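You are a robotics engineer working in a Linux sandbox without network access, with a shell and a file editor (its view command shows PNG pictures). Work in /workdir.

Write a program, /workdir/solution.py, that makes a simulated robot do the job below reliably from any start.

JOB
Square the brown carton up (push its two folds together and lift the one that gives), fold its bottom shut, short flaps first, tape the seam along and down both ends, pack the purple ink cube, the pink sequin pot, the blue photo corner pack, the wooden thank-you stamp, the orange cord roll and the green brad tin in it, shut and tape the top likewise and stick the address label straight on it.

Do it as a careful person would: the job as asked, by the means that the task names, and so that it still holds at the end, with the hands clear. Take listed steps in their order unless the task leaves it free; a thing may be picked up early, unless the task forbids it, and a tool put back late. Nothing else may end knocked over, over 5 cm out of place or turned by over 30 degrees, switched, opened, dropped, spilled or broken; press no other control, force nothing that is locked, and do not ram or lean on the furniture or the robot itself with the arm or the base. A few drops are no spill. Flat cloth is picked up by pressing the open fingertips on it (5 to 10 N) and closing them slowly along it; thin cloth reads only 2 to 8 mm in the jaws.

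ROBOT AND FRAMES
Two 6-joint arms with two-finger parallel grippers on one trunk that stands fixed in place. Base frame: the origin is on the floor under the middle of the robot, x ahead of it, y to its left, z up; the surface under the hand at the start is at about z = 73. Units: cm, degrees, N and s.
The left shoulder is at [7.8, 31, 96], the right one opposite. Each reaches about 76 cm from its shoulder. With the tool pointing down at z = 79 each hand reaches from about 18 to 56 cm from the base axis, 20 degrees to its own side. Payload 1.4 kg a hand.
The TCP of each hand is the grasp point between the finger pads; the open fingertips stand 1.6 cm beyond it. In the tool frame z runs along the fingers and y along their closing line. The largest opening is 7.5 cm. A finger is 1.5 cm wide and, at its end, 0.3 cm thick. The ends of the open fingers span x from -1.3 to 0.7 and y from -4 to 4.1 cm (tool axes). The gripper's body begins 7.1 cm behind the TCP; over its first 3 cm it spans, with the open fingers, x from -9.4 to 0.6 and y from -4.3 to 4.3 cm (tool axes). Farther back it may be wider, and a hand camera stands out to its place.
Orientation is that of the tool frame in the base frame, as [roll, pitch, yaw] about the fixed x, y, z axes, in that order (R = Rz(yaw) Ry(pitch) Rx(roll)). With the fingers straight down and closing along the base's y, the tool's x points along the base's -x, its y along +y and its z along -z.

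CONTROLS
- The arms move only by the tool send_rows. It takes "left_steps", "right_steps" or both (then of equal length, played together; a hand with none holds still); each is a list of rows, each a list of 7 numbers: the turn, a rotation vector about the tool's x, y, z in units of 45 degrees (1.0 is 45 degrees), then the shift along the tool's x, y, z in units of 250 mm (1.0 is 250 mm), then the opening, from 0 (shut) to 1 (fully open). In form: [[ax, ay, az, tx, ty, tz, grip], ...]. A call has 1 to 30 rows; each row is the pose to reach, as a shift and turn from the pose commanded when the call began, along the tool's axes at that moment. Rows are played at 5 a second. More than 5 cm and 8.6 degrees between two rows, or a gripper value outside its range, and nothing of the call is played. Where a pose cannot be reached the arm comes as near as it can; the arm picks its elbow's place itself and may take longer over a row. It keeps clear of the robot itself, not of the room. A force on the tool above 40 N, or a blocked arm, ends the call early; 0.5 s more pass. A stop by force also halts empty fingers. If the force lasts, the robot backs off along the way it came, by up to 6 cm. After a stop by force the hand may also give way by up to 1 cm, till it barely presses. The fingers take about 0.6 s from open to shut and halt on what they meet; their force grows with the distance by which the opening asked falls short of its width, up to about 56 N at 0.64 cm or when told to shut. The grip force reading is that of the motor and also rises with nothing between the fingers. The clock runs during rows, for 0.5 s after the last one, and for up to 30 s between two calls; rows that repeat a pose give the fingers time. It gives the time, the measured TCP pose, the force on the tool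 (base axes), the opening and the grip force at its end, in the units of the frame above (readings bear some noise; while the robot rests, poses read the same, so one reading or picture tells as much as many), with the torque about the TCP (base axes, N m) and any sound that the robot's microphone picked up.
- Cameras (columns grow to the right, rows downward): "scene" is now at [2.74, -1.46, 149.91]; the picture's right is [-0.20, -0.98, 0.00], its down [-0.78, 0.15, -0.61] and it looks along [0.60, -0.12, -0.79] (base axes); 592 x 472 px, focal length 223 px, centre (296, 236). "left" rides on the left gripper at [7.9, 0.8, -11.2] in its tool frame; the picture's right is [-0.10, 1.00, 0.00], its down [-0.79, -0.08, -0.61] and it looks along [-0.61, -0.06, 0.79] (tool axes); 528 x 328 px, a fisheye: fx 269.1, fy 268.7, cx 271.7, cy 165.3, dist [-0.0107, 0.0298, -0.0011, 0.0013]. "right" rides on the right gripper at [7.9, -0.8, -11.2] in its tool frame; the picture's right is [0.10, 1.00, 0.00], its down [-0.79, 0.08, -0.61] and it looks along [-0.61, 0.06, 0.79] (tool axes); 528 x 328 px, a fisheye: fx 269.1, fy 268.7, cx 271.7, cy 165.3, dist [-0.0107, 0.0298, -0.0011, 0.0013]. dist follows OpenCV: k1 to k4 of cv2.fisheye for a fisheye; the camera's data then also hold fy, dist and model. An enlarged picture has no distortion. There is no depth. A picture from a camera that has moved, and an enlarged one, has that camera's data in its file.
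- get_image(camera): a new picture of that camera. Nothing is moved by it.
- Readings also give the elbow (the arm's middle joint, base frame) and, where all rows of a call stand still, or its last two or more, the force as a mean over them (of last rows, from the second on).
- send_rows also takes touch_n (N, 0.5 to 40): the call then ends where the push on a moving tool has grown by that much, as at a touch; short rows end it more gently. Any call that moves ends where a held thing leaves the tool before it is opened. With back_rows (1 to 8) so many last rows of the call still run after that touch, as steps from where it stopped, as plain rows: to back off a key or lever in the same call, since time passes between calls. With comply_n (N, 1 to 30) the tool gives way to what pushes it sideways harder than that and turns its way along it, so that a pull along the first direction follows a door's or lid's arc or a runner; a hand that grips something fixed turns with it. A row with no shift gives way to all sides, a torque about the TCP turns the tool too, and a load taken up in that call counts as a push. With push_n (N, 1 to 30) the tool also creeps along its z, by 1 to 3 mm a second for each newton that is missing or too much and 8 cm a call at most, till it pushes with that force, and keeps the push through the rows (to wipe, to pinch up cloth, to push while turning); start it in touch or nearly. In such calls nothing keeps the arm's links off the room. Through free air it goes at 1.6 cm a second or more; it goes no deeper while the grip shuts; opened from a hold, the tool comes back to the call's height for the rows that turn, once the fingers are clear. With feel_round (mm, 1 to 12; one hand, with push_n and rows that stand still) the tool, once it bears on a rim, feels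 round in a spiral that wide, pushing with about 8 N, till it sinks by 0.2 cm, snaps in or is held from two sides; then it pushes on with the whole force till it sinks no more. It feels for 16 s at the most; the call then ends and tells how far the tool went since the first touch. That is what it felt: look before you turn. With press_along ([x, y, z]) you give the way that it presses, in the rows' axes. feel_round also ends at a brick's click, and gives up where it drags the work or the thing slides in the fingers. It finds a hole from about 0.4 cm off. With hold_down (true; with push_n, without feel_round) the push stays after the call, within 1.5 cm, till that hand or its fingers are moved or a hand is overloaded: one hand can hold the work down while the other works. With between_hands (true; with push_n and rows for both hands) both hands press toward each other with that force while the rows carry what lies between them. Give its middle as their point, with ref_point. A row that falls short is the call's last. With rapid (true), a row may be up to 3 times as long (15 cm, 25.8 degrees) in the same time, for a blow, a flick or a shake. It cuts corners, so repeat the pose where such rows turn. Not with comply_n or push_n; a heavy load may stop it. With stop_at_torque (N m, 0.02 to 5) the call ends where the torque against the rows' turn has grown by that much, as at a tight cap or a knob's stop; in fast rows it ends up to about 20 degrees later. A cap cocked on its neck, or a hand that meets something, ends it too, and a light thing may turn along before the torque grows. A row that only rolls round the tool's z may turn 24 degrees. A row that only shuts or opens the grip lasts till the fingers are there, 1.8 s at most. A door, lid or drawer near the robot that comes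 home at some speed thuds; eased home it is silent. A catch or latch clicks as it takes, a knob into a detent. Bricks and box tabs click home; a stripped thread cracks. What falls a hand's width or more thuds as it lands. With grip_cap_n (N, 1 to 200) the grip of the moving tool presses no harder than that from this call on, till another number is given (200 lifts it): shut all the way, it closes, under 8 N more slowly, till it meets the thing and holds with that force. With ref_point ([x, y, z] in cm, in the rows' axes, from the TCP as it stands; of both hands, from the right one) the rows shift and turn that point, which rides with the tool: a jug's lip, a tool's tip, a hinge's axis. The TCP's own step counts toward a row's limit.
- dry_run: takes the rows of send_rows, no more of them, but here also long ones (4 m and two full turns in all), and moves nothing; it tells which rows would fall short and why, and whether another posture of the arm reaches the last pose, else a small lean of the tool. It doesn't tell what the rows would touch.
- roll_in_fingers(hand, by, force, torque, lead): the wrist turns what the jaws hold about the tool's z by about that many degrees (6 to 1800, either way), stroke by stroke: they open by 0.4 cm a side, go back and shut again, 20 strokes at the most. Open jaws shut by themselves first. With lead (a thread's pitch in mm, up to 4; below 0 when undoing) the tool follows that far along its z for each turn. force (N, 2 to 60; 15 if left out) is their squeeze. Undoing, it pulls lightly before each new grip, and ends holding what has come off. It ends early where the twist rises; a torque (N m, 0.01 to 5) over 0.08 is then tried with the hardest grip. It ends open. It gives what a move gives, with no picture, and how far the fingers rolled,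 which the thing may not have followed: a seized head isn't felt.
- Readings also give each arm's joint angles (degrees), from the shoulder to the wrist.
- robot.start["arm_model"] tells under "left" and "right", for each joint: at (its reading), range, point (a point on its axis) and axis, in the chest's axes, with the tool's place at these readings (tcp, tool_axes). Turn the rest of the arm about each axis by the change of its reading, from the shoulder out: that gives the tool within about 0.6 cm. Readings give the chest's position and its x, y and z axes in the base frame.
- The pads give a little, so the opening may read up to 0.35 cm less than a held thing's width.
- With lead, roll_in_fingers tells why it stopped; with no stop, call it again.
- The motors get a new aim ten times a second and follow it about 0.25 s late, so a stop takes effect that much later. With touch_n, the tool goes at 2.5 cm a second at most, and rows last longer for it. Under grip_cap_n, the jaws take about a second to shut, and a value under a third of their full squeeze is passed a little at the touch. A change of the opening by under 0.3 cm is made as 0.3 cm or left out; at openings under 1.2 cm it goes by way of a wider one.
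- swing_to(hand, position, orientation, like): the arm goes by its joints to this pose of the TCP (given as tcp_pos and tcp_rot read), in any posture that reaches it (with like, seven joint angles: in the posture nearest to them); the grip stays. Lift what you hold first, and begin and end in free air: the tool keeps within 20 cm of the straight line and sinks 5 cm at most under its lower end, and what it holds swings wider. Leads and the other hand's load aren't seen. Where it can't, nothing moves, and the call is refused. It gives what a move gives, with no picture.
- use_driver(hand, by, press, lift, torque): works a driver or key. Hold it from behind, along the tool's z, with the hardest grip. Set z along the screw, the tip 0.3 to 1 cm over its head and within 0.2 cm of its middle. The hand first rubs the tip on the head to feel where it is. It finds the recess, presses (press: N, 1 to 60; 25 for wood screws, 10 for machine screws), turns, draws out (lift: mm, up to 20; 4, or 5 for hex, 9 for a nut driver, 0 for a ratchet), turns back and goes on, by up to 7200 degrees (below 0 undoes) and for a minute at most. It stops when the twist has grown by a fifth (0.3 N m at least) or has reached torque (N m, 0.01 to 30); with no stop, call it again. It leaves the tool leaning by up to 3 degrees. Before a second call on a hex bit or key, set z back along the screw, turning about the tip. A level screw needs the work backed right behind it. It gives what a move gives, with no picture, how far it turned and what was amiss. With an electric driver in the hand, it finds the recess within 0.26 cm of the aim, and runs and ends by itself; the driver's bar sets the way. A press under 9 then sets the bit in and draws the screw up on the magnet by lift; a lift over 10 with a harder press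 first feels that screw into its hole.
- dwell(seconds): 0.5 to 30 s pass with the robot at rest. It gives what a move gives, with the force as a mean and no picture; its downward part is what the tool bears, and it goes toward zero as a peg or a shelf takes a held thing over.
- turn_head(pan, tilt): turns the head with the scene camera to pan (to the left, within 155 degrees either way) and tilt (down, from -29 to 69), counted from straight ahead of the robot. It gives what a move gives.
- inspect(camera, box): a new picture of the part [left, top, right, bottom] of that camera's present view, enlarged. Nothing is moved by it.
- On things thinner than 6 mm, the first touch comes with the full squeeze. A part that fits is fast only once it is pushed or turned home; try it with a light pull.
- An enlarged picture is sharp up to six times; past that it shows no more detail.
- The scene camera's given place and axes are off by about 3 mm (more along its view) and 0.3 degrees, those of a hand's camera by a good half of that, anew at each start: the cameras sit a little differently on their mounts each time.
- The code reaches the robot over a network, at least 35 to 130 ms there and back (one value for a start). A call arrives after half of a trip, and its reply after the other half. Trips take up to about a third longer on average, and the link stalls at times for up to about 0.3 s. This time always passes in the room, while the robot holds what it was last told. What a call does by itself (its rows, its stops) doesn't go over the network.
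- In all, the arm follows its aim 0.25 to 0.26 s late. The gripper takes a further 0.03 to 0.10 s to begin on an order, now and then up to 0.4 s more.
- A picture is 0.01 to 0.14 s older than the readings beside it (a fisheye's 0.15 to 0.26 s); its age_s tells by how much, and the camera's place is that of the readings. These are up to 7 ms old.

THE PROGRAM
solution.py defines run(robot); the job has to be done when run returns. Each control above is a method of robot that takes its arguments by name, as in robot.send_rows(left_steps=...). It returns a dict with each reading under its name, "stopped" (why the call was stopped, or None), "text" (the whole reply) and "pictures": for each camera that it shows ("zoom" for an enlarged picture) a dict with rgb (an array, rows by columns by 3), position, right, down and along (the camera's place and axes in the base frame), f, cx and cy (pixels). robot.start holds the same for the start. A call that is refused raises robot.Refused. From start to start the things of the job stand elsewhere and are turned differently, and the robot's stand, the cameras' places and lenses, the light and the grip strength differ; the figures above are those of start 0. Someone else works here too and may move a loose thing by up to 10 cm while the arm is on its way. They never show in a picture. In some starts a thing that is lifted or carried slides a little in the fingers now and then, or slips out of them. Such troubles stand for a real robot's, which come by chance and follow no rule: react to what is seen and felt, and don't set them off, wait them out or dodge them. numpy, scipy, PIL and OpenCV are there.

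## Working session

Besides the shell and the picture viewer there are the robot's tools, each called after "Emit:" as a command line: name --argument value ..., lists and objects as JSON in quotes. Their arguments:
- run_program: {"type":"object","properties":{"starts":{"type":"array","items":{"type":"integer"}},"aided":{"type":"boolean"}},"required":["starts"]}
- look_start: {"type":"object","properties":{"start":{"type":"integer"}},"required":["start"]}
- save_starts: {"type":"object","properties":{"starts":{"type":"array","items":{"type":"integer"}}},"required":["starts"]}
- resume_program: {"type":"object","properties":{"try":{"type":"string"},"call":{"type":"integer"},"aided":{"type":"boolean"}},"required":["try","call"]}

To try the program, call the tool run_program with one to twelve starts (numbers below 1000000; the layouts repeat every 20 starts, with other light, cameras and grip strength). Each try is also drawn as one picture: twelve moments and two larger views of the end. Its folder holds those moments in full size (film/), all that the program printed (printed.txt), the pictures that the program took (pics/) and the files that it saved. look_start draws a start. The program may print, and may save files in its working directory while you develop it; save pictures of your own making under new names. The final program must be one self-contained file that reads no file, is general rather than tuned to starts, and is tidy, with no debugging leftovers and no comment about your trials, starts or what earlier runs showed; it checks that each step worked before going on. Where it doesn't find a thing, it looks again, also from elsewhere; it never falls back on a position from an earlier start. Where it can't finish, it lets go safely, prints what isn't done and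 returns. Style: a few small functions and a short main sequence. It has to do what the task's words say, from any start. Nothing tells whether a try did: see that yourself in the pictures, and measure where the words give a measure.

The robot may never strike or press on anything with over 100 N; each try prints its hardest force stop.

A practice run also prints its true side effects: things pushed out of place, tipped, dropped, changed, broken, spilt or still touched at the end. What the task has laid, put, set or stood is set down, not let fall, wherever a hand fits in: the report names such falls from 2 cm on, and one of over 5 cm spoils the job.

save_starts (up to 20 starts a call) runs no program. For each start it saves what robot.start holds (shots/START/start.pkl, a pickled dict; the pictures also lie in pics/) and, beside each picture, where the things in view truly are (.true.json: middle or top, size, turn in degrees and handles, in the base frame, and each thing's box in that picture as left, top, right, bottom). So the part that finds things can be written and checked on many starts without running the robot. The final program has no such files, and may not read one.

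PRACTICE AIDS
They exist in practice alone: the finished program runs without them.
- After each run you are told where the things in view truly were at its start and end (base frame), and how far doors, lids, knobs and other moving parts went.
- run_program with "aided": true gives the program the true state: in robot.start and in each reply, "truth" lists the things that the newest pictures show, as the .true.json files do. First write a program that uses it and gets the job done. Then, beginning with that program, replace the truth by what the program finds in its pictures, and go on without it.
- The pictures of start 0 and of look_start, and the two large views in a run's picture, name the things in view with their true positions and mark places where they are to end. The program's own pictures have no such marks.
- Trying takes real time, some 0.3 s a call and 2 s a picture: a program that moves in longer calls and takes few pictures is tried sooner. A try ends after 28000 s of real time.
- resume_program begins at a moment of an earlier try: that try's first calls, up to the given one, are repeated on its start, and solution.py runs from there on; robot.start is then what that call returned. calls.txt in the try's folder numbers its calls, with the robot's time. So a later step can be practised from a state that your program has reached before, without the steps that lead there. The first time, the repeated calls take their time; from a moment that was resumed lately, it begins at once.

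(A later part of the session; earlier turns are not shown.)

Emit:
run_program --starts '[1,5,16,0]' --aided true

```text
start 1: the program ran to its end; ended at 1637 s after 784 calls; force stops 0; side effects: none; picture: runs/103_start1/film.png
truly, at the start (base frame, cm): brown carton middle [41.7, -12.7, 73.2], turned -106.0 degrees; purple ink cube middle [35.2, 30.9, 74.6], turned -102.0 degrees; brown carton inside top [37.4, -11.5, 80.8], turned -106.0 degrees; pink sequin pot middle [34.1, 23.4, 74.8], turned -97.0 degrees; blue photo corner pack middle [33.0, 15.9, 74.7], turned -101.0 degrees; wooden thank-you stamp middle [42.7, 29.8, 74.7], turned -96.0 degrees; orange cord roll middle [41.6, 22.3, 74.9], turned -100.0 degrees; green brad tin middle [40.5, 14.8, 74.5], turned -95.0 degrees; address label middle [55.6, 11.2, 80.5], turned -80.0 degrees; brown carton left bottom flap middle [34.5, -7.0, 73.8], turned to 0.0 degrees (shut 90.0, open 0.0); brown carton front bottom flap middle [33.2, -10.2, 73.2], turned to 0.0 degrees (shut 90.0, open 0.0); brown carton left wall middle [42.7, -9.3, 73.8], turned to 2.0 degrees (shut 90.0, open 0.0); brown carton back bottom flap middle [29.0, -24.6, 74.1], turned to 0.0 degrees (shut 90.0, open 0.0); supplies tray middle [37.9, 22.8, 73.5], turned -98.0 degrees; brown carton back wall middle [37.5, -27.1, 74.1], turned to 178.0 degrees (shut 90.0, open 0.0); brown carton left top flap middle [50.8, -11.7, 73.8], turned to 0.0 degrees (shut 90.0, open 0.0)
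truly, at the end (base frame, cm): brown carton middle [48.9, -13.1, 78.2], turned -52.0 degrees; purple ink cube middle [43.2, -9.9, 74.9], turned 137.0 degrees; pink sequin pot middle [46.1, -24.3, 75.1], turned -118.0 degrees; blue photo corner pack middle [39.1, -15.0, 75.0], turned 124.0 degrees; wooden thank-you stamp middle [47.3, -17.2, 75.6], turned -132.0 degrees; orange cord roll middle [45.6, -14.1, 74.9], turned -135.0 degrees; green brad tin middle [42.9, -20.0, 74.4], turned -22.0 degrees; address label middle [40.3, -20.2, 83.5], turned -141.0 degrees; window handle middle [39.4, 52.9, 110.7], turned to 0.0 degrees (shut 0.0, open 90.0); supplies tray middle [37.8, 22.5, 73.5], turned -98.0 degrees; brown carton back wall middle [37.2, -23.0, 78.2], turned to 92.5 degrees (shut 90.0, open 0.0); brown carton back top flap middle [40.2, -20.7, 83.3], turned to 90.2 degrees (shut 90.0, open 0.0); teal tape gun middle [47.2, -50.8, 75.9], turned 1.0 degrees
truly, parts that move: brown carton left bottom flap turns from 90 (shut) to 0 (open) degrees: 0 at the start, 0 to 145.1 on the way, 89.7 at the end; brown carton front bottom flap turns from 90 (shut) to 0 (open) degrees: 0 at the start, -0.7 to 90.4 on the way, 90 at the end; brown carton left wall turns from 90 (shut) to 0 (open) degrees: 2 at the start, 2 to 135 on the way, 87.5 at the end; brown carton back bottom flap turns from 90 (shut) to 0 (open) degrees: 0 at the start, -11.1 to 90.3 on the way, 90 at the end; brown carton back wall turns from 90 (shut) to 0 (open) degrees: 178 at the start, 45 to 178 on the way, 92.5 at the end; brown carton left top flap turns from 90 (shut) to 0 (open) degrees: 0 at the start, -1.1 to 145.2 on the way, 89.9 at the end; brown carton front top flap turns from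 90 (shut) to 0 (open) degrees: 0 at the start, -4.4 to 90.3 on the way, 90.1 at the end; window handle turns from 0 (shut) to 90 (open) degrees: 0 at the start, 0 to 0 on the way, 0 at the end
The carton is packed, taped and labelled.
calls 784 wall 3506 cpu 63

start 5: the program ran to its end; ended at 1291 s after 631 calls; force stops 0; side effects: none; picture: runs/103_start5/film.png
truly, at the start (base frame, cm): brown carton middle [50.6, -16.7, 73.2], turned -88.0 degrees; purple ink cube middle [35.7, 21.6, 74.6], turned -92.0 degrees; brown carton inside top [46.2, -16.8, 80.8], turned -88.0 degrees; pink sequin pot middle [36.0, 14.0, 74.8], turned -87.0 degrees; blue photo corner pack middle [36.3, 6.4, 74.7], turned -91.0 degrees; wooden thank-you stamp middle [43.3, 21.9, 74.7], turned -86.0 degrees; orange cord roll middle [43.6, 14.3, 74.9], turned -90.0 degrees; green brad tin middle [43.9, 6.7, 74.5], turned -85.0 degrees; address label middle [55.5, 11.8, 80.5], turned -79.0 degrees; window handle middle [39.4, 52.9, 110.7], turned to 0.0 degrees (shut 0.0, open 90.0); brown carton left bottom flap middle [42.0, -13.5, 73.8], turned to 0.0 degrees (shut 90.0, open 0.0); brown carton front bottom flap middle [41.7, -17.0, 73.2], turned to 0.0 degrees (shut 90.0, open 0.0); brown carton back bottom flap middle [42.2, -32.0, 74.1], turned to 0.0 degrees (shut 90.0, open 0.0); brown carton left wall middle [50.5, -13.2, 73.8], turned to 2.0 degrees (shut 90.0, open 0.0); brown carton back wall middle [51.1, -31.7, 74.1], turned to 178.0 degrees (shut 90.0, open 0.0); brown carton left top flap middle [59.0, -12.9, 73.8], turned to 0.0 degrees (shut 90.0, open 0.0)
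truly, at the end (base frame, cm): brown carton middle [38.7, -23.7, 85.6], turned -39.0 degrees; purple ink cube middle [35.7, 21.6, 74.6], turned -92.0 degrees; brown carton inside top [43.6, -17.8, 90.1], turned -39.0 degrees; pink sequin pot middle [36.0, 14.0, 74.8], turned -87.0 degrees; blue photo corner pack middle [36.3, 6.4, 74.7], turned -91.0 degrees; wooden thank-you stamp middle [43.3, 21.9, 74.7], turned -86.0 degrees; orange cord roll middle [43.6, 14.3, 74.9], turned -90.0 degrees; green brad tin middle [43.9, 6.7, 74.5], turned -85.0 degrees; address label middle [55.5, 11.8, 80.5], turned -79.0 degrees; supplies tray middle [39.8, 14.1, 73.5], turned -88.0 degrees; brown carton front bottom flap middle [41.2, -20.7, 90.7], turned to 90.3 degrees (shut 90.0, open 0.0); teal tape gun middle [46.8, -53.6, 75.9], turned 12.0 degrees; brown carton front top flap middle [38.8, -23.6, 76.8], turned to 1.1 degrees (shut 90.0, open 0.0)
truly, parts that move: window handle turns from 0 (shut) to 90 (open) degrees: 0 at the start, 0 to 0 on the way, 0 at the end; brown carton left bottom flap turns from 90 (shut) to 0 (open) degrees: 0 at the start, 0 to 146.9 on the way, 90 at the end; brown carton front bottom flap turns from 90 (shut) to 0 (open) degrees: 0 at the start, -0.3 to 90.3 on the way, 90.3 at the end; brown carton back bottom flap turns from 90 (shut) to 0 (open) degrees: 0 at the start, -13.6 to 90.3 on the way, 90.3 at the end; brown carton left wall turns from 90 (shut) to 0 (open) degrees: 2 at the start, 2 to 135 on the way, 87.5 at the end; brown carton back wall turns from 90 (shut) to 0 (open) degrees: 178 at the start, 45 to 178 on the way, 92.5 at the end; brown carton left top flap turns from 90 (shut) to 0 (open) degrees: 0 at the start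, 0 to 0 on the way, -0 at the end; brown carton front top flap turns from 90 (shut) to 0 (open) degrees: 0 at the start, -5.1 to 5.1 on the way, 1.1 at the end
A setback in hold_and_tape: the long flaps do not lie flat
A setback in hold_and_tape: the tape gun was stopped or lost
A setback in hold_and_tape: the right hand does not reach there
A setback in hold_and_tape: the right hand does not reach there
A setback in hold_and_tape: the right hand does not reach there
A setback in hold_and_tape: the tape gun does not come into the hand
A setback in hold_and_tape: the right hand does not reach there
A setback in hold_and_tape: the right hand does not reach there
Stopped, because the seam is not taped. Not done: shut and tape the bottom; turn the carton over; pack the items; shut and tape the top; stick the label on; put the tape gun back
calls 631 wall 2688 cpu 47

start 16: the program ran to its end; ended at 1504 s after 671 calls; force stops 0; side effects: none; picture: runs/103_start16/film.png
truly, at the start (base frame, cm): brown carton middle [32.8, -9.7, 73.2], turned -84.0 degrees; purple ink cube middle [29.9, 11.1, 74.6], turned 85.0 degrees; brown carton inside top [28.4, -10.2, 80.8], turned -84.0 degrees; pink sequin pot middle [30.0, 18.7, 74.8], turned 90.0 degrees; blue photo corner pack middle [30.2, 26.3, 74.7], turned 86.0 degrees; wooden thank-you stamp middle [22.3, 11.3, 74.7], turned 91.0 degrees; orange cord roll middle [22.4, 18.9, 74.9], turned 87.0 degrees; green brad tin middle [22.6, 26.5, 74.5], turned 92.0 degrees; address label middle [49.1, 19.0, 80.5], turned -85.0 degrees; supplies tray middle [26.2, 18.8, 73.5], turned 89.0 degrees; brown carton left bottom flap middle [24.0, -7.1, 73.8], turned to 0.0 degrees (shut 90.0, open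 0.0); brown carton front bottom flap middle [24.0, -10.6, 73.2], turned to 0.0 degrees (shut 90.0, open 0.0); brown carton left wall middle [32.5, -6.2, 73.8], turned to 2.0 degrees (shut 90.0, open 0.0); label feeder middle [51.7, 19.2, 76.7], turned -85.0 degrees; brown carton left top flap middle [40.9, -5.3, 73.8], turned to 0.0 degrees (shut 90.0, open 0.0); brown carton back bottom flap middle [25.6, -25.5, 74.1], turned to 0.0 degrees (shut 90.0, open 0.0)
truly, at the end (base frame, cm): brown carton middle [49.6, -23.5, 78.2], turned -86.0 degrees; purple ink cube middle [45.3, -17.7, 74.9], turned 8.0 degrees; brown carton inside top [42.0, -24.1, 73.8], turned -86.0 degrees; blue photo corner pack middle [40.4, -20.2, 75.0], turned -84.0 degrees; wooden thank-you stamp middle [22.2, 10.9, 74.7], turned 90.0 degrees; orange cord roll middle [45.8, -22.5, 74.9], turned -35.0 degrees; green brad tin middle [40.6, -25.9, 74.5], turned 49.0 degrees; address label middle [49.1, 19.0, 80.5], turned -85.0 degrees; supplies tray middle [26.2, 18.4, 73.5], turned 88.0 degrees; brown carton back top flap middle [34.4, -25.3, 87.1], turned to 0.3 degrees (shut 90.0, open 0.0); brown carton right top flap middle [42.9, -35.6, 86.7], turned to 0.0 degrees (shut 90.0, open 0.0); teal tape gun middle [35.6, -43.1, 75.9], turned 4.0 degrees; brown carton back wall middle [34.4, -25.3, 78.3], turned to 92.5 degrees (shut 90.0, open 0.0); brown carton right wall middle [42.9, -35.6, 78.2], turned to 87.5 degrees (shut 90.0, open 0.0); label feeder middle [51.7, 19.2, 76.7], turned -85.0 degrees; brown carton right bottom flap middle [42.4, -31.8, 73.6], turned to 89.8 degrees (shut 90.0, open 0.0)
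truly, parts that move: brown carton left bottom flap turns from 90 (shut) to 0 (open) degrees: 0 at the start, 0 to 145.7 on the way, 89.8 at the end; brown carton front bottom flap turns from 90 (shut) to 0 (open) degrees: 0 at the start, -0.9 to 90.3 on the way, 90.1 at the end; brown carton left wall turns from 90 (shut) to 0 (open) degrees: 2 at the start, 2 to 135 on the way, 87.5 at the end; brown carton left top flap turns from 90 (shut) to 0 (open) degrees: 0 at the start, -1.1 to 0 on the way, -1.1 at the end; brown carton back bottom flap turns from 90 (shut) to 0 (open) degrees: 0 at the start, -11.1 to 90.3 on the way, 89.9 at the end; brown carton front top flap turns from 90 (shut) to 0 (open) degrees: 0 at the start, -8.1 to 3.3 on the way, -0.2 at the end; brown carton back wall turns from 90 (shut) to 0 (open) degrees: 178 at the start, 45 to 178 on the way, 92.5 at the end; brown carton back top flap turns from 90 (shut) to 0 (open) degrees: 0 at the start, 0 to 1.2 on the way, 0.3 at the end
Stopped, because the wooden stamp is not packed. Not done: pack the items; shut and tape the top; stick the label on; put the tape gun back
calls 671 wall 2941 cpu 59

start 0: the program ran to its end; ended at 1141 s after 546 calls; force stops 0; side effects: none; picture: runs/103_start0/film.png
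truly, at the start (base frame, cm): brown carton middle [55.8, -20.5, 73.2], turned -85.0 degrees; purple ink cube middle [56.6, 5.8, 74.6], turned 105.0 degrees; brown carton inside top [51.3, -20.8, 80.8], turned -85.0 degrees; pink sequin pot middle [54.1, 13.0, 74.8], turned 110.0 degrees; blue photo corner pack middle [51.7, 20.2, 74.7], turned 106.0 degrees; wooden thank-you stamp middle [49.4, 3.4, 74.7], turned 111.0 degrees; orange cord roll middle [46.9, 10.5, 74.9], turned 107.0 degrees; green brad tin middle [44.5, 17.7, 74.5], turned 112.0 degrees; address label middle [68.8, 4.6, 80.5], turned -105.0 degrees; brown carton left bottom flap middle [47.0, -17.7, 73.8], turned to 0.0 degrees (shut 90.0, open 0.0); brown carton front bottom flap middle [46.9, -21.2, 73.2], turned to 0.0 degrees (shut 90.0, open 0.0); window handle middle [49.4, 47.9, 110.7], turned to 0.0 degrees (shut 0.0, open 90.0); brown carton left wall middle [55.5, -17.0, 73.8], turned to 2.0 degrees (shut 90.0, open 0.0); brown carton back bottom flap middle [48.2, -36.1, 74.1], turned to 0.0 degrees (shut 90.0, open 0.0); brown carton left top flap middle [64.0, -16.2, 73.8], turned to 0.0 degrees (shut 90.0, open 0.0); brown carton back wall middle [57.1, -35.4, 74.1], turned to 178.0 degrees (shut 90.0, open 0.0)
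truly, at the end (base frame, cm): brown carton middle [39.0, -18.0, 85.6], turned -37.0 degrees; purple ink cube middle [56.6, 5.8, 74.6], turned 105.0 degrees; brown carton inside top [43.6, -11.8, 90.1], turned -37.0 degrees; pink sequin pot middle [54.1, 13.0, 74.8], turned 110.0 degrees; blue photo corner pack middle [51.7, 20.2, 74.7], turned 106.0 degrees; wooden thank-you stamp middle [49.4, 3.4, 74.7], turned 111.0 degrees; orange cord roll middle [46.9, 10.5, 74.9], turned 107.0 degrees; green brad tin middle [44.5, 17.7, 74.5], turned 112.0 degrees; address label middle [68.8, 4.6, 80.5], turned -105.0 degrees; window handle middle [49.4, 47.9, 110.7], turned to 0.0 degrees (shut 0.0, open 90.0); brown carton front bottom flap middle [40.9, -15.5, 93.0], turned to 53.3 degrees (shut 90.0, open 0.0); brown carton left wall middle [35.0, -5.3, 85.6], turned to 87.4 degrees (shut 90.0, open 0.0)
truly, parts that move: brown carton left bottom flap turns from 90 (shut) to 0 (open) degrees: 0 at the start, 0 to 147.3 on the way, 89.5 at the end; brown carton front bottom flap turns from 90 (shut) to 0 (open) degrees: 0 at the start, -0.8 to 90.3 on the way, 53.3 at the end; window handle turns from 0 (shut) to 90 (open) degrees: 0 at the start, 0 to 0 on the way, 0 at the end; brown carton left wall turns from 90 (shut) to 0 (open) degrees: 2 at the start, 2 to 135 on the way, 87.4 at the end; brown carton back bottom flap turns from 90 (shut) to 0 (open) degrees: 0 at the start, -15 to 90.3 on the way, 53.3 at the end; brown carton left top flap turns from 90 (shut) to 0 (open) degrees: 0 at the start, 0 to 0 on the way, -0 at the end; brown carton back wall turns from 90 (shut) to 0 (open) degrees: 178 at the start, 45 to 178 on the way, 92.6 at the end; brown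 carton front top flap turns from 90 (shut) to 0 (open) degrees: 0 at the start, -2.9 to 6.7 on the way, 1.1 at the end
A setback in hold_and_tape: the right hand does not reach there
A setback in hold_and_tape: the right hand does not reach there
A setback in hold_and_tape: the right hand does not reach there
A setback in hold_and_tape: the right hand does not reach there
A setback in hold_and_tape: the right hand does not reach there
A setback in hold_and_tape: the right hand does not reach there
A setback in hold_and_tape: the right hand does not reach there
A setback in hold_and_tape: the right hand does not reach there
Stopped, because the seam is not taped. Not done: shut and tape the bottom; turn the carton over; pack the items; shut and tape the top; stick the label on; put the tape gun back
calls 546 wall 2317 cpu 43
```

```bash
cd /workdir && cat job.py
```

```text
from box import *


# ---------------------------------------------------------------- squaring the carton up

TIP = vec(-.25, 0, 1.6)
CORNER = vec(.5, 0, 1.6)
PAD = vec(.5, -3.75, 1.6)
FOLD_TIPS = {"left": CORNER, "right": PAD}


def placed(point, axes, at):
    """The tool pose that puts the tool's point `at` on this point."""
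    return point - axes @ at, axes


def fold(angle, inward=0.0):
    """Where the right fold is, from the middle of the lowest wall, when the walls stand at this angle."""
    return vec(0, -LONG / 2 - (WIDE - inward) * cos(angle), CARD + (WIDE - inward) * sin(angle))


def left_of_fold(carton, x=0, lean=35, pitch=30):
    return [placed(carton.at(x, y, 0), tool(carton.yaw, -lean, pitch), CORNER) for y in (12.3, 11)]


def stand_tips(job, goals):
    """Stand the fingertips on the table in these poses (position, axes, grip); the heights that they read there."""
    arms = job.arms
    for hand, (p, axes, grip) in goals.items():
        job.travel(hand, (p + 6 * Z, axes), grip)
    job.confirm()
    arms.play({hand: [(p + 1.3 * Z, axes)] for hand, (p, axes, _) in goals.items()}, 2)
    arms.settle({hand: (p + .9 * Z, axes) for hand, (p, axes, _) in goals.items()}, .25)
    return {hand: arms.touch_down(hand, FOLD_TIPS[hand]) for hand in goals}


def make_room(job):
    """Push the flat carton to the right, if the left hand cannot lean beside it."""
    arms, carton, blocks = job.arms, job.carton, job.room.blocks()

    def poses(lean, pitch, roll):
        return [placed(carton.at(0, y, z), tool(carton.yaw, -lean, pitch, roll), TIP) for y, z in ((12.4 + roll / 130, 0), (4, 0), (4, 4))]

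    if hardship("left", [left_of_fold(carton)], 0, blocks, room=2)[0] > 0:
        start, end, _ = poses(*easiest("left", ((-8, 0, 8, 16), range(10, 61, 4), (0, 90)), poses, 0, blocks,
                                       lambda lean, pitch, roll: abs(lean - 8) + pitch / 5 + roll / 9))
        stand_tips(job, {"left": (*start, 0)})
        for by in (.65 * Z, end[0] - start[0], 4 * Z):
            arms.shift(1, left=by)
        job.locate(Carton(*carton.at(0, -7.3, 0)[:2], carton.yaw, FLAT))


def take_folds(job):
    """Stand a fingertip beside each fold of the flat carton; the heights that they read on the table."""
    carton, blocks = job.carton, job.room.blocks()

    def left(*slant):
        return left_of_fold(carton, *slant)

    def right(x, lean, pitch):
        axes = tool(carton.yaw, lean, pitch)
        poses = [placed(carton.at(x, 0, 0) + carton.axes @ shift, axes, PAD) for shift in (-27.2 * Y, fold(14), fold(90), fold(145))]
        return poses + [braced("right", *poses[1], (19 * carton.axes @ Y, PAD))]

    places = 0, -2, 2, -3.5, 3.5
    first = easiest("left", (places, (35, 28), (20, 30, 40)), left, 0, blocks, lambda x, lean, pitch: abs(x) * 2 - lean + abs(pitch - 30) / 5)
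    second = easiest("right", (places, (20, 16, 12), (20, 30, 40, 50)), right, 1, blocks, lambda x, lean, pitch: abs(x) * 2 - lean * 2 + pitch / 3)
    return stand_tips(job, {"left": (*left(*first)[0], 0), "right": (*right(*second)[0], 1)})


def meet_folds(job, heights):
    """Bring the fingertips against the folds at these heights; the right hand's pose at the touch."""
    arms, along = job.arms, job.carton.axes @ Y

    def errors():
        return {hand: np.clip(heights[hand] - arms.point(hand, at)[2], -.5, 1) * Z for hand, at in FOLD_TIPS.items()}

    def lag():
        p, axes = arms.aim["right"]
        return (p + axes @ PAD - arms.point("right", PAD)) @ along

    for _ in range(3):
        arms.shift(**errors())
    arms.shift(.5, left=-1.3 * along, right=.4 * along + errors()["right"])
    arms.shift(left=errors()["left"] - .5 * Z, right=.7 * errors()["right"])
    free = lag()
    for _ in range(10):
        arms.shift(right=.4 * along + .7 * errors()["right"] * (lag() - free < .25))
        note("meet", lag() - free, arms.point("right", PAD)[2] - heights["right"], arms.force("right"), arms.force("left"))
        if lag() - free > .6:
            return arms.aim["right"][0] - (lag() - free) * along, arms.aim["right"][1]
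    raise Failed("the fingers do not meet the folds")


def moved_with(pose, old, new):
    """A hand's pose after it has gone along with the carton from an old place to a new one."""
    turn = new.axes @ old.axes.T
    return new.foot + turn @ (pose[0] - old.foot), turn @ pose[1]


def pushing(carton, touch, angle, force):
    """The right hand's pose that pushes on its fold when the walls stand at this angle."""
    return braced("right", touch[0] + carton.axes @ (fold(angle) - fold(2)), touch[1], (force * carton.axes @ Y, PAD))


def pop_open(job, touch):
    """Push the folds together while lifting the right one."""
    arms, carton = job.arms, job.carton
    path = [pushing(carton, touch, angle, np.interp(angle, (2, 6, 11, 17, 35, 55), (2, 7, 19, 19, 10, 6))) for angle in range(4, 65, 3)]
    for part in (path[:3], path[3:6], path[6:12], path[12:]):
        arms.play({"right": part}, 1.5, 3)
        note(wall_angle(), arms.force("right"), arms.force("left"), arms.point("right", PAD)[2])
    span = np.linalg.norm(arms.point("right", PAD) - arms.point("left", CORNER))
    note("span", span)
    if span > 34.5 or arms.force("right") @ carton.axes @ Y > -2:
        arms.play({"right": [pushing(carton, touch, angle, force) for angle, force in ((40, 2), (20, 3), (8, 3), (6, -1))]}, 1.5, 3)
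        raise Failed("the carton does not open")


def carry_open(job, touch, goal):
    """Take the half open carton to the goal between the fingertips, raising its walls to past upright."""
    arms, start = job.arms, job.carton
    arms.shift(1.5, left=2 * Z)
    foot, paths = arms.aim["left"], {"left": [], "right": []}
    for share in np.linspace(0, 1, 11)[1:]:
        place = start.toward(goal, min(1, share * 1.25))
        paths["left"].append(moved_with((foot[0] + share * Z, foot[1]), start, place))
        paths["right"].append(pushing(place, moved_with((touch[0] - .3 * share * Z, touch[1]), start, place), 64 + 34 * share, 6))
    arms.play(paths, 1.5, 3)
    show(arms, "98", "right", at=PAD); state()
    for _ in range(4):
        if arms.force("right")[2] < 5:
            arms.shift(right=-.25 * Z)
    show(arms, "press", "right", at=PAD); state()
    arms.shift(left=arms.aim["left"][1] @ vec(0, 0, -8) + 6 * Z)
    job.carton = goal
    job.park("left")


def lean_over(job, start, end):
    """With a fingertip bearing on the top of the lying carton, lean its walls from start to end and let them back."""
    arms, carton, step = job.arms, job.carton, 4.5
    axes, lowest = arms.aim["right"][1], arms.point("right", PAD)[2] - WIDE * (sin(start) - sin(end))
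    way_back = []
    for angle in np.arange(start, end + 3 * step, step):
        wall = carton.axes @ vec(0, -cos(angle), sin(angle))
        way_back.insert(0, (arms.aim["right"][0] + wall * (1 + abs(end - angle) / 40), axes))
        easing = np.clip((arms.force("right") @ wall - 7) / 25, -.2, .5)
        arms.shift(right=carton.axes @ (fold(angle + step) - fold(angle)) + easing * wall)
        note("lean", angle + step, wall_angle(), arms.force("right"), arms.point("right", PAD)[2] - lowest)
        if arms.point("right", PAD)[2] < lowest + .35 or angle > 115 and np.linalg.norm(arms.force("right")) > 12:
            break
    arms.call("dwell", seconds=30)
    state()
    arms.play({"right": way_back + [(way_back[-1][0] + 4 * Z, axes)]}, 1.5)


def square_up(job, goal):
    """Open the flat carton into a tube, and bend its creases so far that they spring back to square."""
    make_room(job)
    floor = take_folds(job)
    touch = meet_folds(job, {"left": floor["left"] + .2, "right": floor["right"] + (1, .85, 1.15)[job.tries % 3]})
    pop_open(job, touch)
    carry_open(job, touch, goal)
    lean_over(job, 95, 134)


# ---------------------------------------------------------------- turning the carton over

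HEEL = vec(-1, 0, 1.6)
MIDDLE = {BOTTOM_UP: FLAP + HIGH / 2, LYING_TAPED: CARD + WIDE / 2, UPRIGHT: (CARD + HIGH) / 2}
SQUEEZE = 9.0


def cone(spread, swing):
    """A tool that points to the right, but for a spread toward ahead (swing 0) or down (swing 90)."""
    slant = vec(cos(swing), 0, -sin(swing))
    z, x = sin(spread) * slant - cos(spread) * Y, cos(spread) * slant + sin(spread) * Y
    return np.column_stack([x, np.cross(z, x), z])


def stand_up(job, goal):
    """Pinch the upper flap of the carton's open end, lift it, and roll the carton onto its other end as goal."""
    arms, carton, blocks = job.arms, job.carton, job.room.blocks()
    height, depth = 1.5 * CARD + WIDE, MIDDLE[goal.stance] + HIGH / 2
    first = carton.at(-HIGH / 2, 0, height)
    rolling = [goal.at(*(rot(Y, tilt) @ vec(-depth, 0, height) - (WIDE / 2 + CARD) * X)) for tilt in (65, 72, 78, 84, 90)]
    top = TABLE + np.hypot(depth, height) + 1.3
    hinges = [first]
    for t, rise in ((.15, .4), (.3, .75), (.5, 1), (.75, 1), (1, .9)):
        hinges.append((first + (rolling[0] - first) * t) * (1, 1, 0) + Z * (first[2] + (top - first[2]) * rise))
    hinges += rolling
    yaws = np.interp(range(11), (0, 5), (carton.yaw, goal.yaw))

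    def poses(spread, swing, y):
        swings = np.interp(range(11), (0, 2, 5, 6, 10), (swing, swing + 5, 76, 77, 86))
        path = [placed(hinge + rot(Z, yaw) @ (rot(Y, angle) @ vec(-4.3, y, 0)), rot(Z, yaw) @ cone(spread, angle), TIP)
                for hinge, yaw, angle in zip(hinges, yaws, swings)]
        edge, slant = carton.at(-HIGH / 2 - FLAP, y, height + .7), carton.axes @ rot(Y, swing) @ X
        return [placed(edge + deep * slant, path[0][1], TIP) for deep in (-3, 3.2)] + path

    path = poses(*easiest("left", ((40, 50, 60, 70), (20, 28, 36), (0, 2.5, 5)), poses, .8, blocks,
                          lambda spread, swing, y: abs(spread - 50) / 5 + swing / 2 + y))
    job.travel("left", path[0], .8)
    arms.settle({"left": path[0]}, .3)
    sag = arms.aim["left"][0] - path[0][0]
    path = [(p + sag, axes) for p, axes in path]
    arms.play({"left": path[1:2]}, 1.5)
    arms.play({"left": [(*path[1], .4), (*path[2], .1), (*path[2], 0), (*path[2], 0)]}, 1)
    note(arms.opening("left")); state()
    for part in (path[3:5], path[5:8], path[8:9], path[9:]):
        arms.play({"left": part}, 1.5, 4)
        note(arms.force("left")); state()
    p, axes = path[-1]
    arms.play({"left": [(p, axes, .5), (p + goal.axes @ vec(-.8, 0, .6), axes, .9),
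                        (p + goal.axes @ vec(-1, 1, 1.2), axes, .9), (p + goal.axes @ vec(-.8, 4, 6), axes, .9)]}, 1.5)
    state()
    job.carton = goal


def quarter_turn(job, goal):
    """Take the taped carton between two fingertips, off its middle, so that it swings over as it is lifted."""
    arms, carton, blocks = job.arms, job.carton, job.room.blocks()
    spot = vec(-4.5, 0, -.2) if carton.stance == BOTTOM_UP else vec(-4, 0, -.2)
    start, end = carton.at(*spot + MIDDLE[carton.stance] * Z), goal.at(*rot(Y, 90) @ spot + MIDDLE[goal.stance] * Z)
    top = TABLE + np.hypot(start[2] - TABLE, end[2] - TABLE) + 1.8
    way = [start, start + 1.5 * Z, start * (1, 1, 0) + (top - 2) * Z]
    way += [(start + (end - 5 * goal.axes @ X - start) * t) * (1, 1, 0) + top * Z for t in (.2, .6, 1)]
    way += [end + goal.axes @ vec(x, 0, z) for x, z in ((-3, top - 2 - end[2]), (-1, 2), (-.4, 1), (0, .4), (0, -.2))]
    frames = rot(Z, np.interp(range(len(way)), (2, 5), (carton.yaw, goal.yaw)))

    def holding(hand, depth, lean, pitch):
        return [placed(p + axes @ Y * SIDE[hand] * (LONG / 2 + CARD - depth), axes @ tool(0, -SIDE[hand] * lean, pitch),
                       CORNER if pitch > 0 else HEEL) for p, axes in zip(way, frames)]

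    slants = {hand: easiest(hand, ((45, 55, 65), (-25, -12, 12, 25, 38, 50)), lambda *slant: holding(hand, 0, *slant) + holding(hand, -4, *slant),
                            0, blocks, lambda lean, pitch: abs(pitch) / 3 + abs(lean - 55) / 5) for hand in HANDS}

    def squeeze(depth, i, force):
        arms.play({hand: [braced(hand, *holding(hand, depth, *slants[hand])[i], (-SIDE[hand] * force * frames[i] @ Y, TIP))]
                   for hand in HANDS}, 1, 3)
        note(round(depth, 1), arms.force("left"), arms.force("right"), *[(arms.point(h, TIP) - way[i]) @ frames[i] for h in HANDS], brief(), *extra(arms.reading))
        return (arms.force("left") - arms.force("right")) @ frames[i] @ Y / 2

    for hand in HANDS:
        job.travel(hand, holding(hand, -4, *slants[hand])[0], 0)
    squeeze(-1.5, 0, 0)
    for depth in np.arange(0, 2.1, .4):
        if squeeze(depth, 0, 2) > 3:
            break
    for i in (0, *range(len(way))):
        push = squeeze(depth, i, SQUEEZE)
        if push < 3 or i > 7 and (arms.force("left") + arms.force("right"))[2] > 7:
            break
        depth += np.clip((SQUEEZE - push) / 15, -.3, .3)
    squeeze(depth, i, 0)
    squeeze(-4, i, 0)
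    job.carton = goal


def slide(job, goal):
    """Pinch the near long flap and slide the carton over the table to the goal."""
    arms, carton = job.arms, job.carton

    def poses(lean, y):
        places = [carton.toward(goal, share) for share in (0, 0, .25, .5, .75, 1, 1)]
        return [placed(place.at(-(WIDE + CARD) / 2, y, place.rim + FLAP + z), tool(place.yaw, -lean, 0, 90), TIP)
                for place, z in zip(places, (3, *[-3] * 5, 3))]

    path = poses(*easiest("left", ((20, 30, 40), (0, 3, 6)), poses, .8, job.room.blocks(), lambda lean, y: lean / 5 + y))
    job.travel("left", path[0], .8)
    arms.settle({"left": path[0]}, .3)
    sag = arms.aim["left"][0] - path[0][0]
    path = [(p + sag, axes) for p, axes in path]
    arms.play({"left": path[1:2]}, 1.5)
    arms.play({"left": [(*path[1], grip) for grip in (.5, .3, .15, 0, 0)]})
    arms.play({"left": path[2:-1]}, 1, 3)
    arms.jaws(left=.6)
    arms.play({"left": path[-1:]}, 1.5)
    job.carton = goal


# ---------------------------------------------------------------- shutting an end

def on_flap(hinge, outward, angle, radius):
    """A point on the outer face of a flap that is folded by this angle."""
    return hinge + (CARD * cos(angle) - radius * sin(angle)) * outward + (radius * cos(angle) + CARD * sin(angle)) * Z


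def fold_short_flaps(job, goal):
    """Fold both short flaps in as far as they go and hold them there, so that they spring back to level."""
    arms, carton, blocks = job.arms, job.carton, job.room.blocks()
    rim = carton.rim
    long_flaps = [carton.box((s * 7.7 - .2, -11, 0), (s * 7.7 + .2, 11, rim + FLAP)) for s in (1, -1)]

    def arc(hand, pitch, angles=(-18, 90, 135)):
        outward = SIDE[hand] * carton.axes @ Y
        axes = tool(carton.yaw, -30 * SIDE[hand], pitch, 90 * SIDE[hand])
        return [placed(on_flap(carton.at(0, SIDE[hand] * LONG / 2, rim - CARD), outward, angle, 5.6), axes, TIP) for angle in angles]

    pitch = {hand: easiest(hand, ((0, 4, 8, 12, 16),), lambda pitch: arc(hand, pitch), .6, blocks + long_flaps,
                           lambda pitch: pitch * 2, room=1)[0] for hand in HANDS}
    for hand in HANDS:
        job.travel(hand, arc(hand, pitch[hand], [-35])[0], .6)
    offsets = {hand: np.zeros(3) for hand in HANDS}
    for angle in (-20, -10, 0, 6, 12, 18, 24, 32, 40, 50, 60, 70, 80, 90, 100, 110, 118, 125, 130, 135, 140):
        arms.track({hand: arc(hand, pitch[hand], [angle])[0] for hand in HANDS}, dict.fromkeys(HANDS, TIP), offsets)
        if angle > 85 and angle % 10 == 0 and angle not in range(100, 135): note(angle, arms.force("left"), arms.force("right"), offsets["left"], offsets["right"]); state()
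        if max(np.linalg.norm(arms.force(hand)) for hand in HANDS) > 14:
            if angle < 120:
                raise Failed("the short flaps do not fold")
            break
    arms.call("dwell", seconds=20)
    arms.play({hand: arc(hand, pitch[hand], range(120, 29, -15)) for hand in HANDS}, 2)
    arms.shift(left=3 * Z, right=3 * Z)
    job.carton = goal


def fold_long_flaps(job, goal):
    """Fold both long flaps down by the fingers' sloping sides, at a pace for each that keeps the carton from sliding."""
    arms, carton = job.arms, job.carton

    def pose(hand, angle, axes, above=0):
        slope = min(26 if hand == "left" else 50, 90 - angle)
        x = (WIDE + CARD) / 2 - FLAP * sin(angle) + 2.1 * cos(slope)
        z = carton.top + FLAP * cos(angle) - 2.1 * sin(slope) + above
        return placed(carton.at(SIDE[hand] * x, SIDE[hand] * 2.5, z), axes, HEEL)

    def right(lean, pitch):
        return [pose("right", angle, tool(carton.yaw, lean, pitch), 3) for angle in (-10, 90)]

    axes = {"left": tool(carton.yaw, -48, 0, 168), "right": tool(carton.yaw, *easiest(
        "right", ((0, 8, 16), range(-8, 13, 4)), right, 0, job.room.blocks(), lambda lean, pitch: 2.5 * abs(pitch + 4) - lean))}

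    def poses(far, near, above=0):
        return {"left": pose("left", far, axes["left"], above), "right": pose("right", near, axes["right"], above)}

    for hand, above in poses(-10, -10, 3).items():
        job.travel(hand, above, 0)
    tips, offsets = dict.fromkeys(HANDS, HEEL), dict.fromkeys(HANDS, np.zeros(3))
    arms.track(poses(-10, -10, 1.5), tips, offsets)
    for angles in zip((-10, -4, 1, 6, 11, 16, 21, 25, 27, 28, 28, 28, 29, 32, 38, 45, 53, 62, 71, 80, 87, 90),
                      (-10, -4, 1, 6, 11, 17, 23, 29, 35, 41, 47, 53, 59, 65, 70, 74, 78, 82, 85, 88, 90, 90)):
        before = dict(offsets)
        arms.track(poses(*angles), tips, offsets)
        for hand, angle in zip(HANDS, angles):
            if angle > (55 if hand == "left" else 0):
                x, _, z = (arms.point(hand, HEEL) - carton.at(0, 0, carton.top)) @ carton.axes
                reached = min(angle, max(40, heading(vec(z, (WIDE + CARD) / 2 - SIDE[hand] * x))))
                flap = carton.axes @ vec(-SIDE[hand] * sin(reached), 0, cos(reached))
                excess = arms.force(hand) @ flap - np.interp(angle, (0, 10, 25, 60, 90), (5, 11, 11, 4, 2))
                outward = (offsets[hand] - before[hand]) @ flap
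                offsets[hand] = offsets[hand] + flap * (min(max(outward, excess / 14), .5) - outward)
        note(angles, *[arms.force(h) @ carton.axes for h in HANDS], *[(arms.point(h, HEEL) - poses(*angles)[h][0] - axes[h] @ HEEL) @ carton.axes for h in HANDS], brief())
        if max(np.linalg.norm(arms.force(hand)) for hand in HANDS) > 25:
            if min(angles) < 70:
                raise Failed("the long flaps do not fold")
            break
    arms.call("dwell", seconds=20)
    for way_back in ((80, 85, .5), (62, 65, 1), (40, 40, 2)):
        arms.play({hand: [back] for hand, back in poses(*way_back).items()}, 1.5)
        note("back", arms.force("left"), arms.force("right"), brief())
    job.carton = goal
```

```bash
cd /workdir && cat tape.py main.py
```

```text
from job import *


# ---------------------------------------------------------------- the tape gun

WORKING_GRIP, GRIP_PLACE = rot(Y, -18) @ DOWN @ rot(Z, 180), vec(-5.2, -1.7, 2.7)
GUN_PARTS = ((3.7, .85, 5.8), (13.5, -4.5, 2.8), (-10, -1.7, 1.8), (-14, -1.7, 1.8))
FIRST_TILT, FAR_TILT = 12, -44


def in_hand(point, grip=WORKING_GRIP):
    """A point of the gun in the frame of the tool that holds it."""
    return grip.T @ (point - GRIP_PLACE)


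def at_gun(gun, grip):
    """The right hand's poses above the handle of a lying gun and round it."""
    origin, axes = gun
    return [(origin + axes @ (GRIP_PLACE - back * grip @ Z), axes @ grip) for back in (6, 0)]


def take_gun(job, grip, lean=0):
    """Take the gun by its handle, close to the roll, and lift it; whether it is in the hand."""
    arms = job.arms
    above, down = at_gun(job.room.gun, rot(X, lean) @ grip)
    job.travel("right", above, .8)
    arms.settle({"right": above})
    if arms.shift(1.5, right=down[0] - above[0], touch_n=15):
        arms.jaws(right=0)
    note("gun", arms.opening("right"), arms.force("right"), thing("tape gun"), job.room.gun[0], heading(job.room.gun[1] @ X))
    if arms.holds("right") and arms.opening("right") < 2.7 and arms.shift(1, right=4 * Z) and arms.shift(1.5, right=4 * Z):
        job.gun_grip, job.room.gun_there = grip, False
        arms.load["right"] = [(*in_hand(vec(x, y, 2.85), grip), radius) for x, y, radius in GUN_PARTS]
        return True
    arms.jaws(right=.8)
    arms.shift(right=5 * Z)
    job.park("right")
    return False


def lay_gun(job, place):
    """Put the gun down at this place, if it is still in the hand."""
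    arms = job.arms
    above, (p, axes) = at_gun(place, job.gun_grip)
    if arms.holds("right"):
        job.travel("right", (p + 8 * Z, axes), 0)
    if arms.holds("right"):
        arms.play({"right": [(p + 4.5 * Z, axes)]}, 1.5)
        arms.play({"right": [(p, axes)]}, .5, touch_n=15)
        arms.jaws(right=.7)
        arms.play({"right": [above]}, 1.5)
        job.room.gun = place
    job.room.gun_there, arms.load["right"] = True, ()
    job.park("right")


def move_gun(job, goal):
    """Bring the gun to the goal from wherever it lies; if the wrist does not turn that far, by way of the gun's stand."""
    places = [goal] + [(job.gun_stand[0], rot(Z, yaw)) for yaw in range(-150, 181, 30)]
    grips = [(pitch, 0) for pitch in range(12, 43, 6)] + [(pitch, 180) for pitch in range(-42, 19, 6)]

    def poses(place, grip, lean):
        return at_gun(job.room.gun, tool(0, lean, *grip)) + at_gun(places[place], tool(0, 0, *grip))

    def cost(place, grip, lean):
        return (place and 100 + turn_between(places[place][1], goal[1]) / 3) + abs(grip[0] - 18) / 3 + grip[1] / 20 + 2 * abs(lean)

    for _ in range(8):
        origin, axes = job.locate_gun()
        if np.linalg.norm(origin - goal[0]) < 2.5 and turn_between(axes, goal[1]) < 8:
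            return
        place, grip, lean = easiest("right", (range(len(places)), grips, range(-30, 31, 10)), poses, .8, job.blocks()[:1] + job.carton.blocks(), cost)
        if take_gun(job, tool(0, 0, *grip), lean):
            lay_gun(job, places[place])
    raise Failed("the tape gun does not get to its place")


def find_stand(job):
    """A free place where the wrist can take the gun by the working grip."""
    things = [job.room.card, *job.taping_place(LYING).blocks(), *job.carton.blocks()]

    def gun(x, y, yaw):
        return vec(job.room.edge + x, y, TABLE), rot(Z, yaw)

    def poses(*place):
        return at_gun(gun(*place), WORKING_GRIP) + at_gun(gun(*place), tool(pitch=24))

    def crowding(*place):
        origin, axes = gun(*place)
        parts = np.array(GUN_PARTS)
        return max(0, 9 - clearance(origin + parts * (1, 1, 0) @ axes.T + 3 * Z, parts[:, 2], things)) * 8 + abs(place[1] + 64)

    return gun(*easiest("right", (range(8, 21, 3), range(-68, -47, 2), range(25, 61, 5)), poses, .8, BODY, crowding))


# ---------------------------------------------------------------- taping

def hover(job, pose, grip):
    """Bring the left hand to this pose from above; how far its command then lies off."""
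    arms = job.arms
    job.travel("left", (pose[0] + 2 * Z, pose[1]), grip)
    arms.play({"left": [pose]}, 1.5)
    arms.settle({"left": pose})
    return arms.aim["left"][0] - pose[0]


def press_top(job, p, axes, force, push=0):
    """Press the left fingertips on the carton's top in this pose, with a push that grows until the force is felt."""
    arms, carton = job.arms, job.carton
    for _ in range(8):
        arms.play({"left": [braced("left", p, axes, (-push * Z, CORNER))]}, 1)
        note("press", push, (arms.point("left", CORNER) - carton.at(0, 0, carton.top)) @ carton.axes, arms.force("left"), brief())
        if abs(arms.force("left")[2] - force) < 2:
            break
        push += np.clip(.7 * (force - arms.force("left")[2]), -5, 7)
    if not -2 < arms.point("left", CORNER)[2] - TABLE - carton.top < 1:
        raise Failed("the long flaps do not lie flat")


def release(job, by):
    arms = job.arms
    p, axes = arms.pose("left")
    arms.play({"left": [(p + Z, axes), (p + by, axes)]}, 1.5)


def hold_seam(job):
    """Set a left fingertip on each long flap, bring them down together and hold them shut."""
    arms, carton = job.arms, job.carton

    def poses(y, lean, angles=(0, 90)):
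        return [placed(carton.at(0, y, carton.top + 5.8 * cos(angle)), tool(carton.yaw, -lean, 0, 90), CORNER) for angle in angles]

    best = easiest("left", ((5.5, 7), range(34, 63, 4)), poses, 1, job.room.blocks(), lambda y, lean: y * 3 + lean / 4)
    sag = hover(job, poses(*best)[0], 1)
    job.confirm()
    for angle, push in ((45, 0), (55, 2), (63, 5), (72, 8), (81, 10), (90, 12)):
        (p, axes), = poses(*best, [angle])
        arms.play({"left": [braced("left", p + sag, axes, (-push * Z, CORNER))]}, 1)
        arms.jaws(left=(WIDE + CARD - 11.6 * sin(angle)) / 7.5)
        note(angle, (arms.point("left", CORNER) - carton.at(0, 0, carton.top)) @ carton.axes, arms.force("left"), arms.opening("left"), brief())
    press_top(job, p + sag, axes, 23, push)


def gun_pose(carton, y, z, tilt, roller=in_hand(ROLLER), grip=WORKING_GRIP):
    """The right hand's pose for the roller's middle at y and z over the seam, the gun's nose tilted ahead."""
    axes = carton.axes @ rot(X, tilt) @ np.column_stack([-Z, -Y, -X]) @ grip
    return placed(carton.at(0, y, carton.top + z), axes, roller)


def steady(job):
    """Hold the carton down by its far flap, beside the way that the right arm takes to the left end."""
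    carton = job.carton
    way = [gun_pose(carton, *station) for station in
           ((-2, 1.25, FIRST_TILT), (4, 1.25, -15), (10, 1.25, FAR_TILT), (14, 2, FAR_TILT), (12.6, -5, FAR_TILT), (12.6, -5, -24), (15.6, 4, -38))]
    blocks = job.blocks() + [carton.box((-3, -11, 0), (3, 14, 30))] + arm_blocks("right", way, spare=4)

    def poses(y, azimuth, elevation, roll):
        pose = placed(carton.at(5.5, y, carton.top + .2), tool(azimuth, 0, 90 - elevation, roll), TIP)
        return [pose, braced("left", *pose, (-18 * Z, CORNER))]

    options = (3, 6, 8.5), range(-140, -49, 10), range(20, 61, 8), range(-180, 180, 30)
    best = easiest("left", options, poses, 0, blocks, lambda y, azimuth, elevation, roll: -elevation / 5 + y / 3, room=2)
    p, axes = poses(*best)[0]
    press_top(job, p + hover(job, (p + 1.3 * Z, axes), 0), axes, 18)


class Roller:
    """The gun's roller, led along the seam with a chosen force, which the soft arm's stretch provides."""

    def __init__(self, job):
        self.job, self.arms = job, job.arms
        self.at, self.grip, self.sag, self.rips = in_hand(ROLLER), WORKING_GRIP, np.zeros(3), 0

    def look(self):
        """See where the gun truly is, for the wrist's readings are some degrees off."""
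        p, axes = self.arms.pose("right")
        gun_axes = axes @ self.grip.T
        origin = p + axes @ self.at - gun_axes @ ROLLER
        picture = self.job.eye.look(corners(origin + gun_axes @ vec(7, -1, 2.85), (11, 9, 6), gun_axes))
        try:
            origin, gun_axes = find_held_gun(picture, origin, gun_axes)
        finally:
            seen_gun(self, picture, origin, gun_axes)
        self.at, self.grip = (origin + gun_axes @ ROLLER - p) @ axes, gun_axes.T @ axes

    def go(self, y, z, tilt, push=(0, 0), drag=(0, 0)):
        """Go to y and z over the seam; how far from there the roller came to rest, in the carton's axes."""
        arms, carton = self.arms, self.job.carton
        p, axes = gun_pose(carton, y, z, tilt, self.at, self.grip)
        push, drag = carton.axes @ vec(0, *push), carton.axes @ vec(0, *drag)
        pose = braced("right", p + self.sag, axes, (push + drag, self.at), (4.2 * Z, in_hand(vec(2, .3, 2.85))))
        if not arms.play({"right": [pose]}, 1.2, 5) or not arms.holds("right"):
            raise Failed("the tape gun was stopped or lost")
        error = arms.point("right", self.at) - p - axes @ self.at
        across = push * (error @ push) / max(push @ push, 1e-6)
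        if np.linalg.norm(across) < 1.5:
            self.sag = self.sag - np.clip(.6 * (error - across), -.5, .5)
        self.rips += arms.heard("rip")
        note(round(y, 1), round(z, 1), "err", error @ carton.axes, "true", true_roller(self), "F", ((arms.force("right") + 4.2 * Z) @ carton.axes).round(), *extra(arms.reading), brief()[:32])
        return error @ carton.axes


def tape_seam(job):
    """Run the gun up the right end, along the seam and down the left end, and cut the tape."""
    roller, end = Roller(job), LONG / 2 + CARD + ROLLER_RADIUS
    job.travel("right", gun_pose(job.carton, -14.5, 3, FIRST_TILT), 0)
    roller.go(-15, 2, FIRST_TILT)
    roller.look()
    for y, push in ((-15, 0), (-14, 0), (-end, 2), (-end, 5)):
        error = roller.go(y, -4.8, FIRST_TILT, (push, 0))
    roller.at = roller.at - error[1] * job.carton.axes @ Y @ job.arms.pose("right")[1]
    for z in np.arange(-4.8, -.4, .8):
        roller.go(-end, z, FIRST_TILT, (6, 0))
    job.first_end += roller.rips
    if job.first_end < 2:
        roller.go(-15, z, FIRST_TILT)
        raise Failed("the tape does not take on the carton's end")
    for y, z, push in ((-end, 0, (2, 0)), (-end, 2.8, (0, 0)), (-9.8, 2.8, (0, 0)), (-9.8, 1.25, (0, -3)), (-9.8, 1.25, (0, -7))):
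        roller.go(y, z, FIRST_TILT, push, (.7, 0))
    for y in np.arange(-8.6, -1, 1.4):
        roller.go(y, 1.25, FIRST_TILT, (0, -7), (1.5, 0))
    release(job, job.carton.axes @ vec(0, 6, 5))
    steady(job)
    for y in np.arange(-.6, 10.5, 1.2):
        roller.go(y, 1.25, np.interp(y, (-2, 10), (FIRST_TILT, FAR_TILT)), (0, -7), (1.5, 0))
    for y, z, push in ((10.8, 1.25, (0, -2)), (11.5, 2.2, (0, 0)), (14, 2, (0, 0)), (14, -.7, (0, 0)), (end, -.7, (-3, 0)), (end, -.7, (-6, 0))):
        roller.go(y, z, FAR_TILT, push)
    for z in np.arange(-1.4, -5.1, -.7):
        roller.go(end, z, FAR_TILT, (-6, 0))
    for tilt in range(FAR_TILT + 4, -20, 4):
        roller.go(end, z, tilt, (-6, 0))
        if job.arms.heard("snap"):
            break
    for y, z in ((end + .5, z), (end + 3, z), (end + 3, 4)):
        roller.go(y, z, FAR_TILT + 6)
    release(job, job.carton.axes @ vec(3, 3, 4))


def seam_is_taped(job):
    """Whether tape shows all along the seam and down the end that faces the head."""
    carton = job.carton
    picture = job.eye.look(corners(carton.at(0, 0, carton.top), (12, 14, 5), carton.axes))
    line = [(y, 0) for y in np.arange(-10, 10.1)] + [(LONG / 2 + CARD, z) for z in (-1.3, -2.2, -3.1)]
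    warmth = sample(shades(picture)[1], project(picture, np.array([[carton.at(x, y, carton.top + z) for x in (0, -5, 5)] for y, z in line])))
    note("tape seen", (warmth[:, 0] - warmth[:, 1:].mean(1)) * 10)
    return (warmth[:, 0] - warmth[:, 1:].mean(1) > .25).all()
from cal import *


# ---------------------------------------------------------------- the job

def let_go(job):
    """Ease the hands off what they touch, put the gun down and park them."""
    arms = job.arms
    for hand in HANDS:
        p, axes = arms.pose(hand)
        grip = arms.grip[hand] if arms.load[hand] else max(arms.grip[hand], .3)
        if np.linalg.norm(p - forward(hand, PARK[hand])[0]) > 3:
            arms.play({hand: [(p, axes, grip)] * 3 + [(p - 2 * axes @ Z + 2 * Z, axes), (p - 3 * axes @ Z + 5 * Z, axes)]}, 1.5)
    job.park("left")
    if not job.room.gun_there:
        lay_gun(job, job.gun_stand)
    job.park("right")


def attempt(job, step, *arguments):
    """Do a step and park the hands; whether it went through."""
    stage(step.__name__)
    try:
        step(job, *arguments)
        job.park()
        return True
    except Failed as failure:
        print(f"A setback in {step.__name__}: {failure}")
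        note("SETBACK", failure)
        let_go(job)
        return False


def change(job, step, goal, *others, within=np.inf):
    """Repeat a step until the carton is seen to be as its goal."""
    job.tries = 0
    while job.carton.progress < goal.progress or job.carton.off(goal) > within + 1.5 * job.tries:
        if job.tries == 5:
            raise Failed(f"{step.__name__} does not work")
        before = job.carton
        attempt(job, step, goal)
        job.locate(goal, before, *others)
        job.tries += 1


def prepare(job):
    job.look_round()
    stage("calibrate")
    calibrate(job)
    stage("move_gun")
    job.gun_stand = find_stand(job)
    move_gun(job, job.gun_stand)
    job.locate(job.carton)


def set_up(job):
    change(job, square_up, job.lying_place())
    change(job, stand_up, job.middle_place(BOTTOM_UP))


def hold_and_tape(job):
    hold_seam(job)
    stage("gun")
    if not take_gun(job, WORKING_GRIP):
        raise Failed("the tape gun does not come into the hand")
    stage("tape")
    tape_seam(job)
    lay_gun(job, job.gun_stand)


def seal(job):
    """Shut the carton's upper end, short flaps first, and tape it."""
    stance, job.first_end = job.carton.stance, 0
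    change(job, slide, job.middle_place(stance), within=6)
    change(job, fold_short_flaps, job.carton.folded(HALF_SHUT))
    change(job, slide, job.taping_place(stance), within=3)
    change(job, fold_long_flaps, job.carton.folded(AJAR))
    for job.tries in range(8):
        move_gun(job, job.gun_stand)
        done = attempt(job, hold_and_tape)
        job.locate(job.carton.folded(SHUT), job.carton.folded(AJAR))
        if done and seam_is_taped(job):
            return
    raise Failed("the seam is not taped")


def turn_over(job):
    lying = Carton(*job.carton.at(0, 3, 0)[:2], job.carton.yaw + 5, LYING_TAPED)
    change(job, quarter_turn, lying, Carton(*lying.foot[:2], lying.yaw, UPRIGHT))
    change(job, quarter_turn, job.packing_place())
    change(job, slide, job.packing_place(), within=6)


def pack_all(job):
    items = ITEMS
    for slots in (SLOTS, [MIDDLE_SLOT] * 6):
        for item, slot in zip(items, slots):
            if not any(attempt(job, pack, item, slot) for _ in range(2)):
                raise Failed(f"the {item.name} is not packed")
        items = left_behind(job)
    if items:
        raise Failed(f"the {items[0].name} is not packed")
    job.arms.play({hand: [job.arms.aim[hand]] for hand in HANDS}, grip_cap_n=200)
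    job.room.packed = True
    job.locate(job.carton)


def tidy_up(job):
    move_gun(job, job.gun_home)


STEPS = (("find the things", prepare), ("square the carton up", set_up), ("shut and tape the bottom", seal), ("turn the carton over", turn_over),
         ("pack the items", pack_all), ("shut and tape the top", seal), ("stick the label on", stick_label), ("put the tape gun back", tidy_up))


def run(robot):
    job = Job(robot)
    watch(job)
    for i, (_, step) in enumerate(STEPS):
        try:
            stage(step.__name__)
            step(job)
        except Failed as failure:
            print(f"Stopped, because {failure}. Not done:", "; ".join(name for name, _ in STEPS[i:]))
            with contextlib.suppress(Failed, AttributeError):
                let_go(job)
                tidy_up(job)
            return
    print("The carton is packed, taped and labelled.")
```

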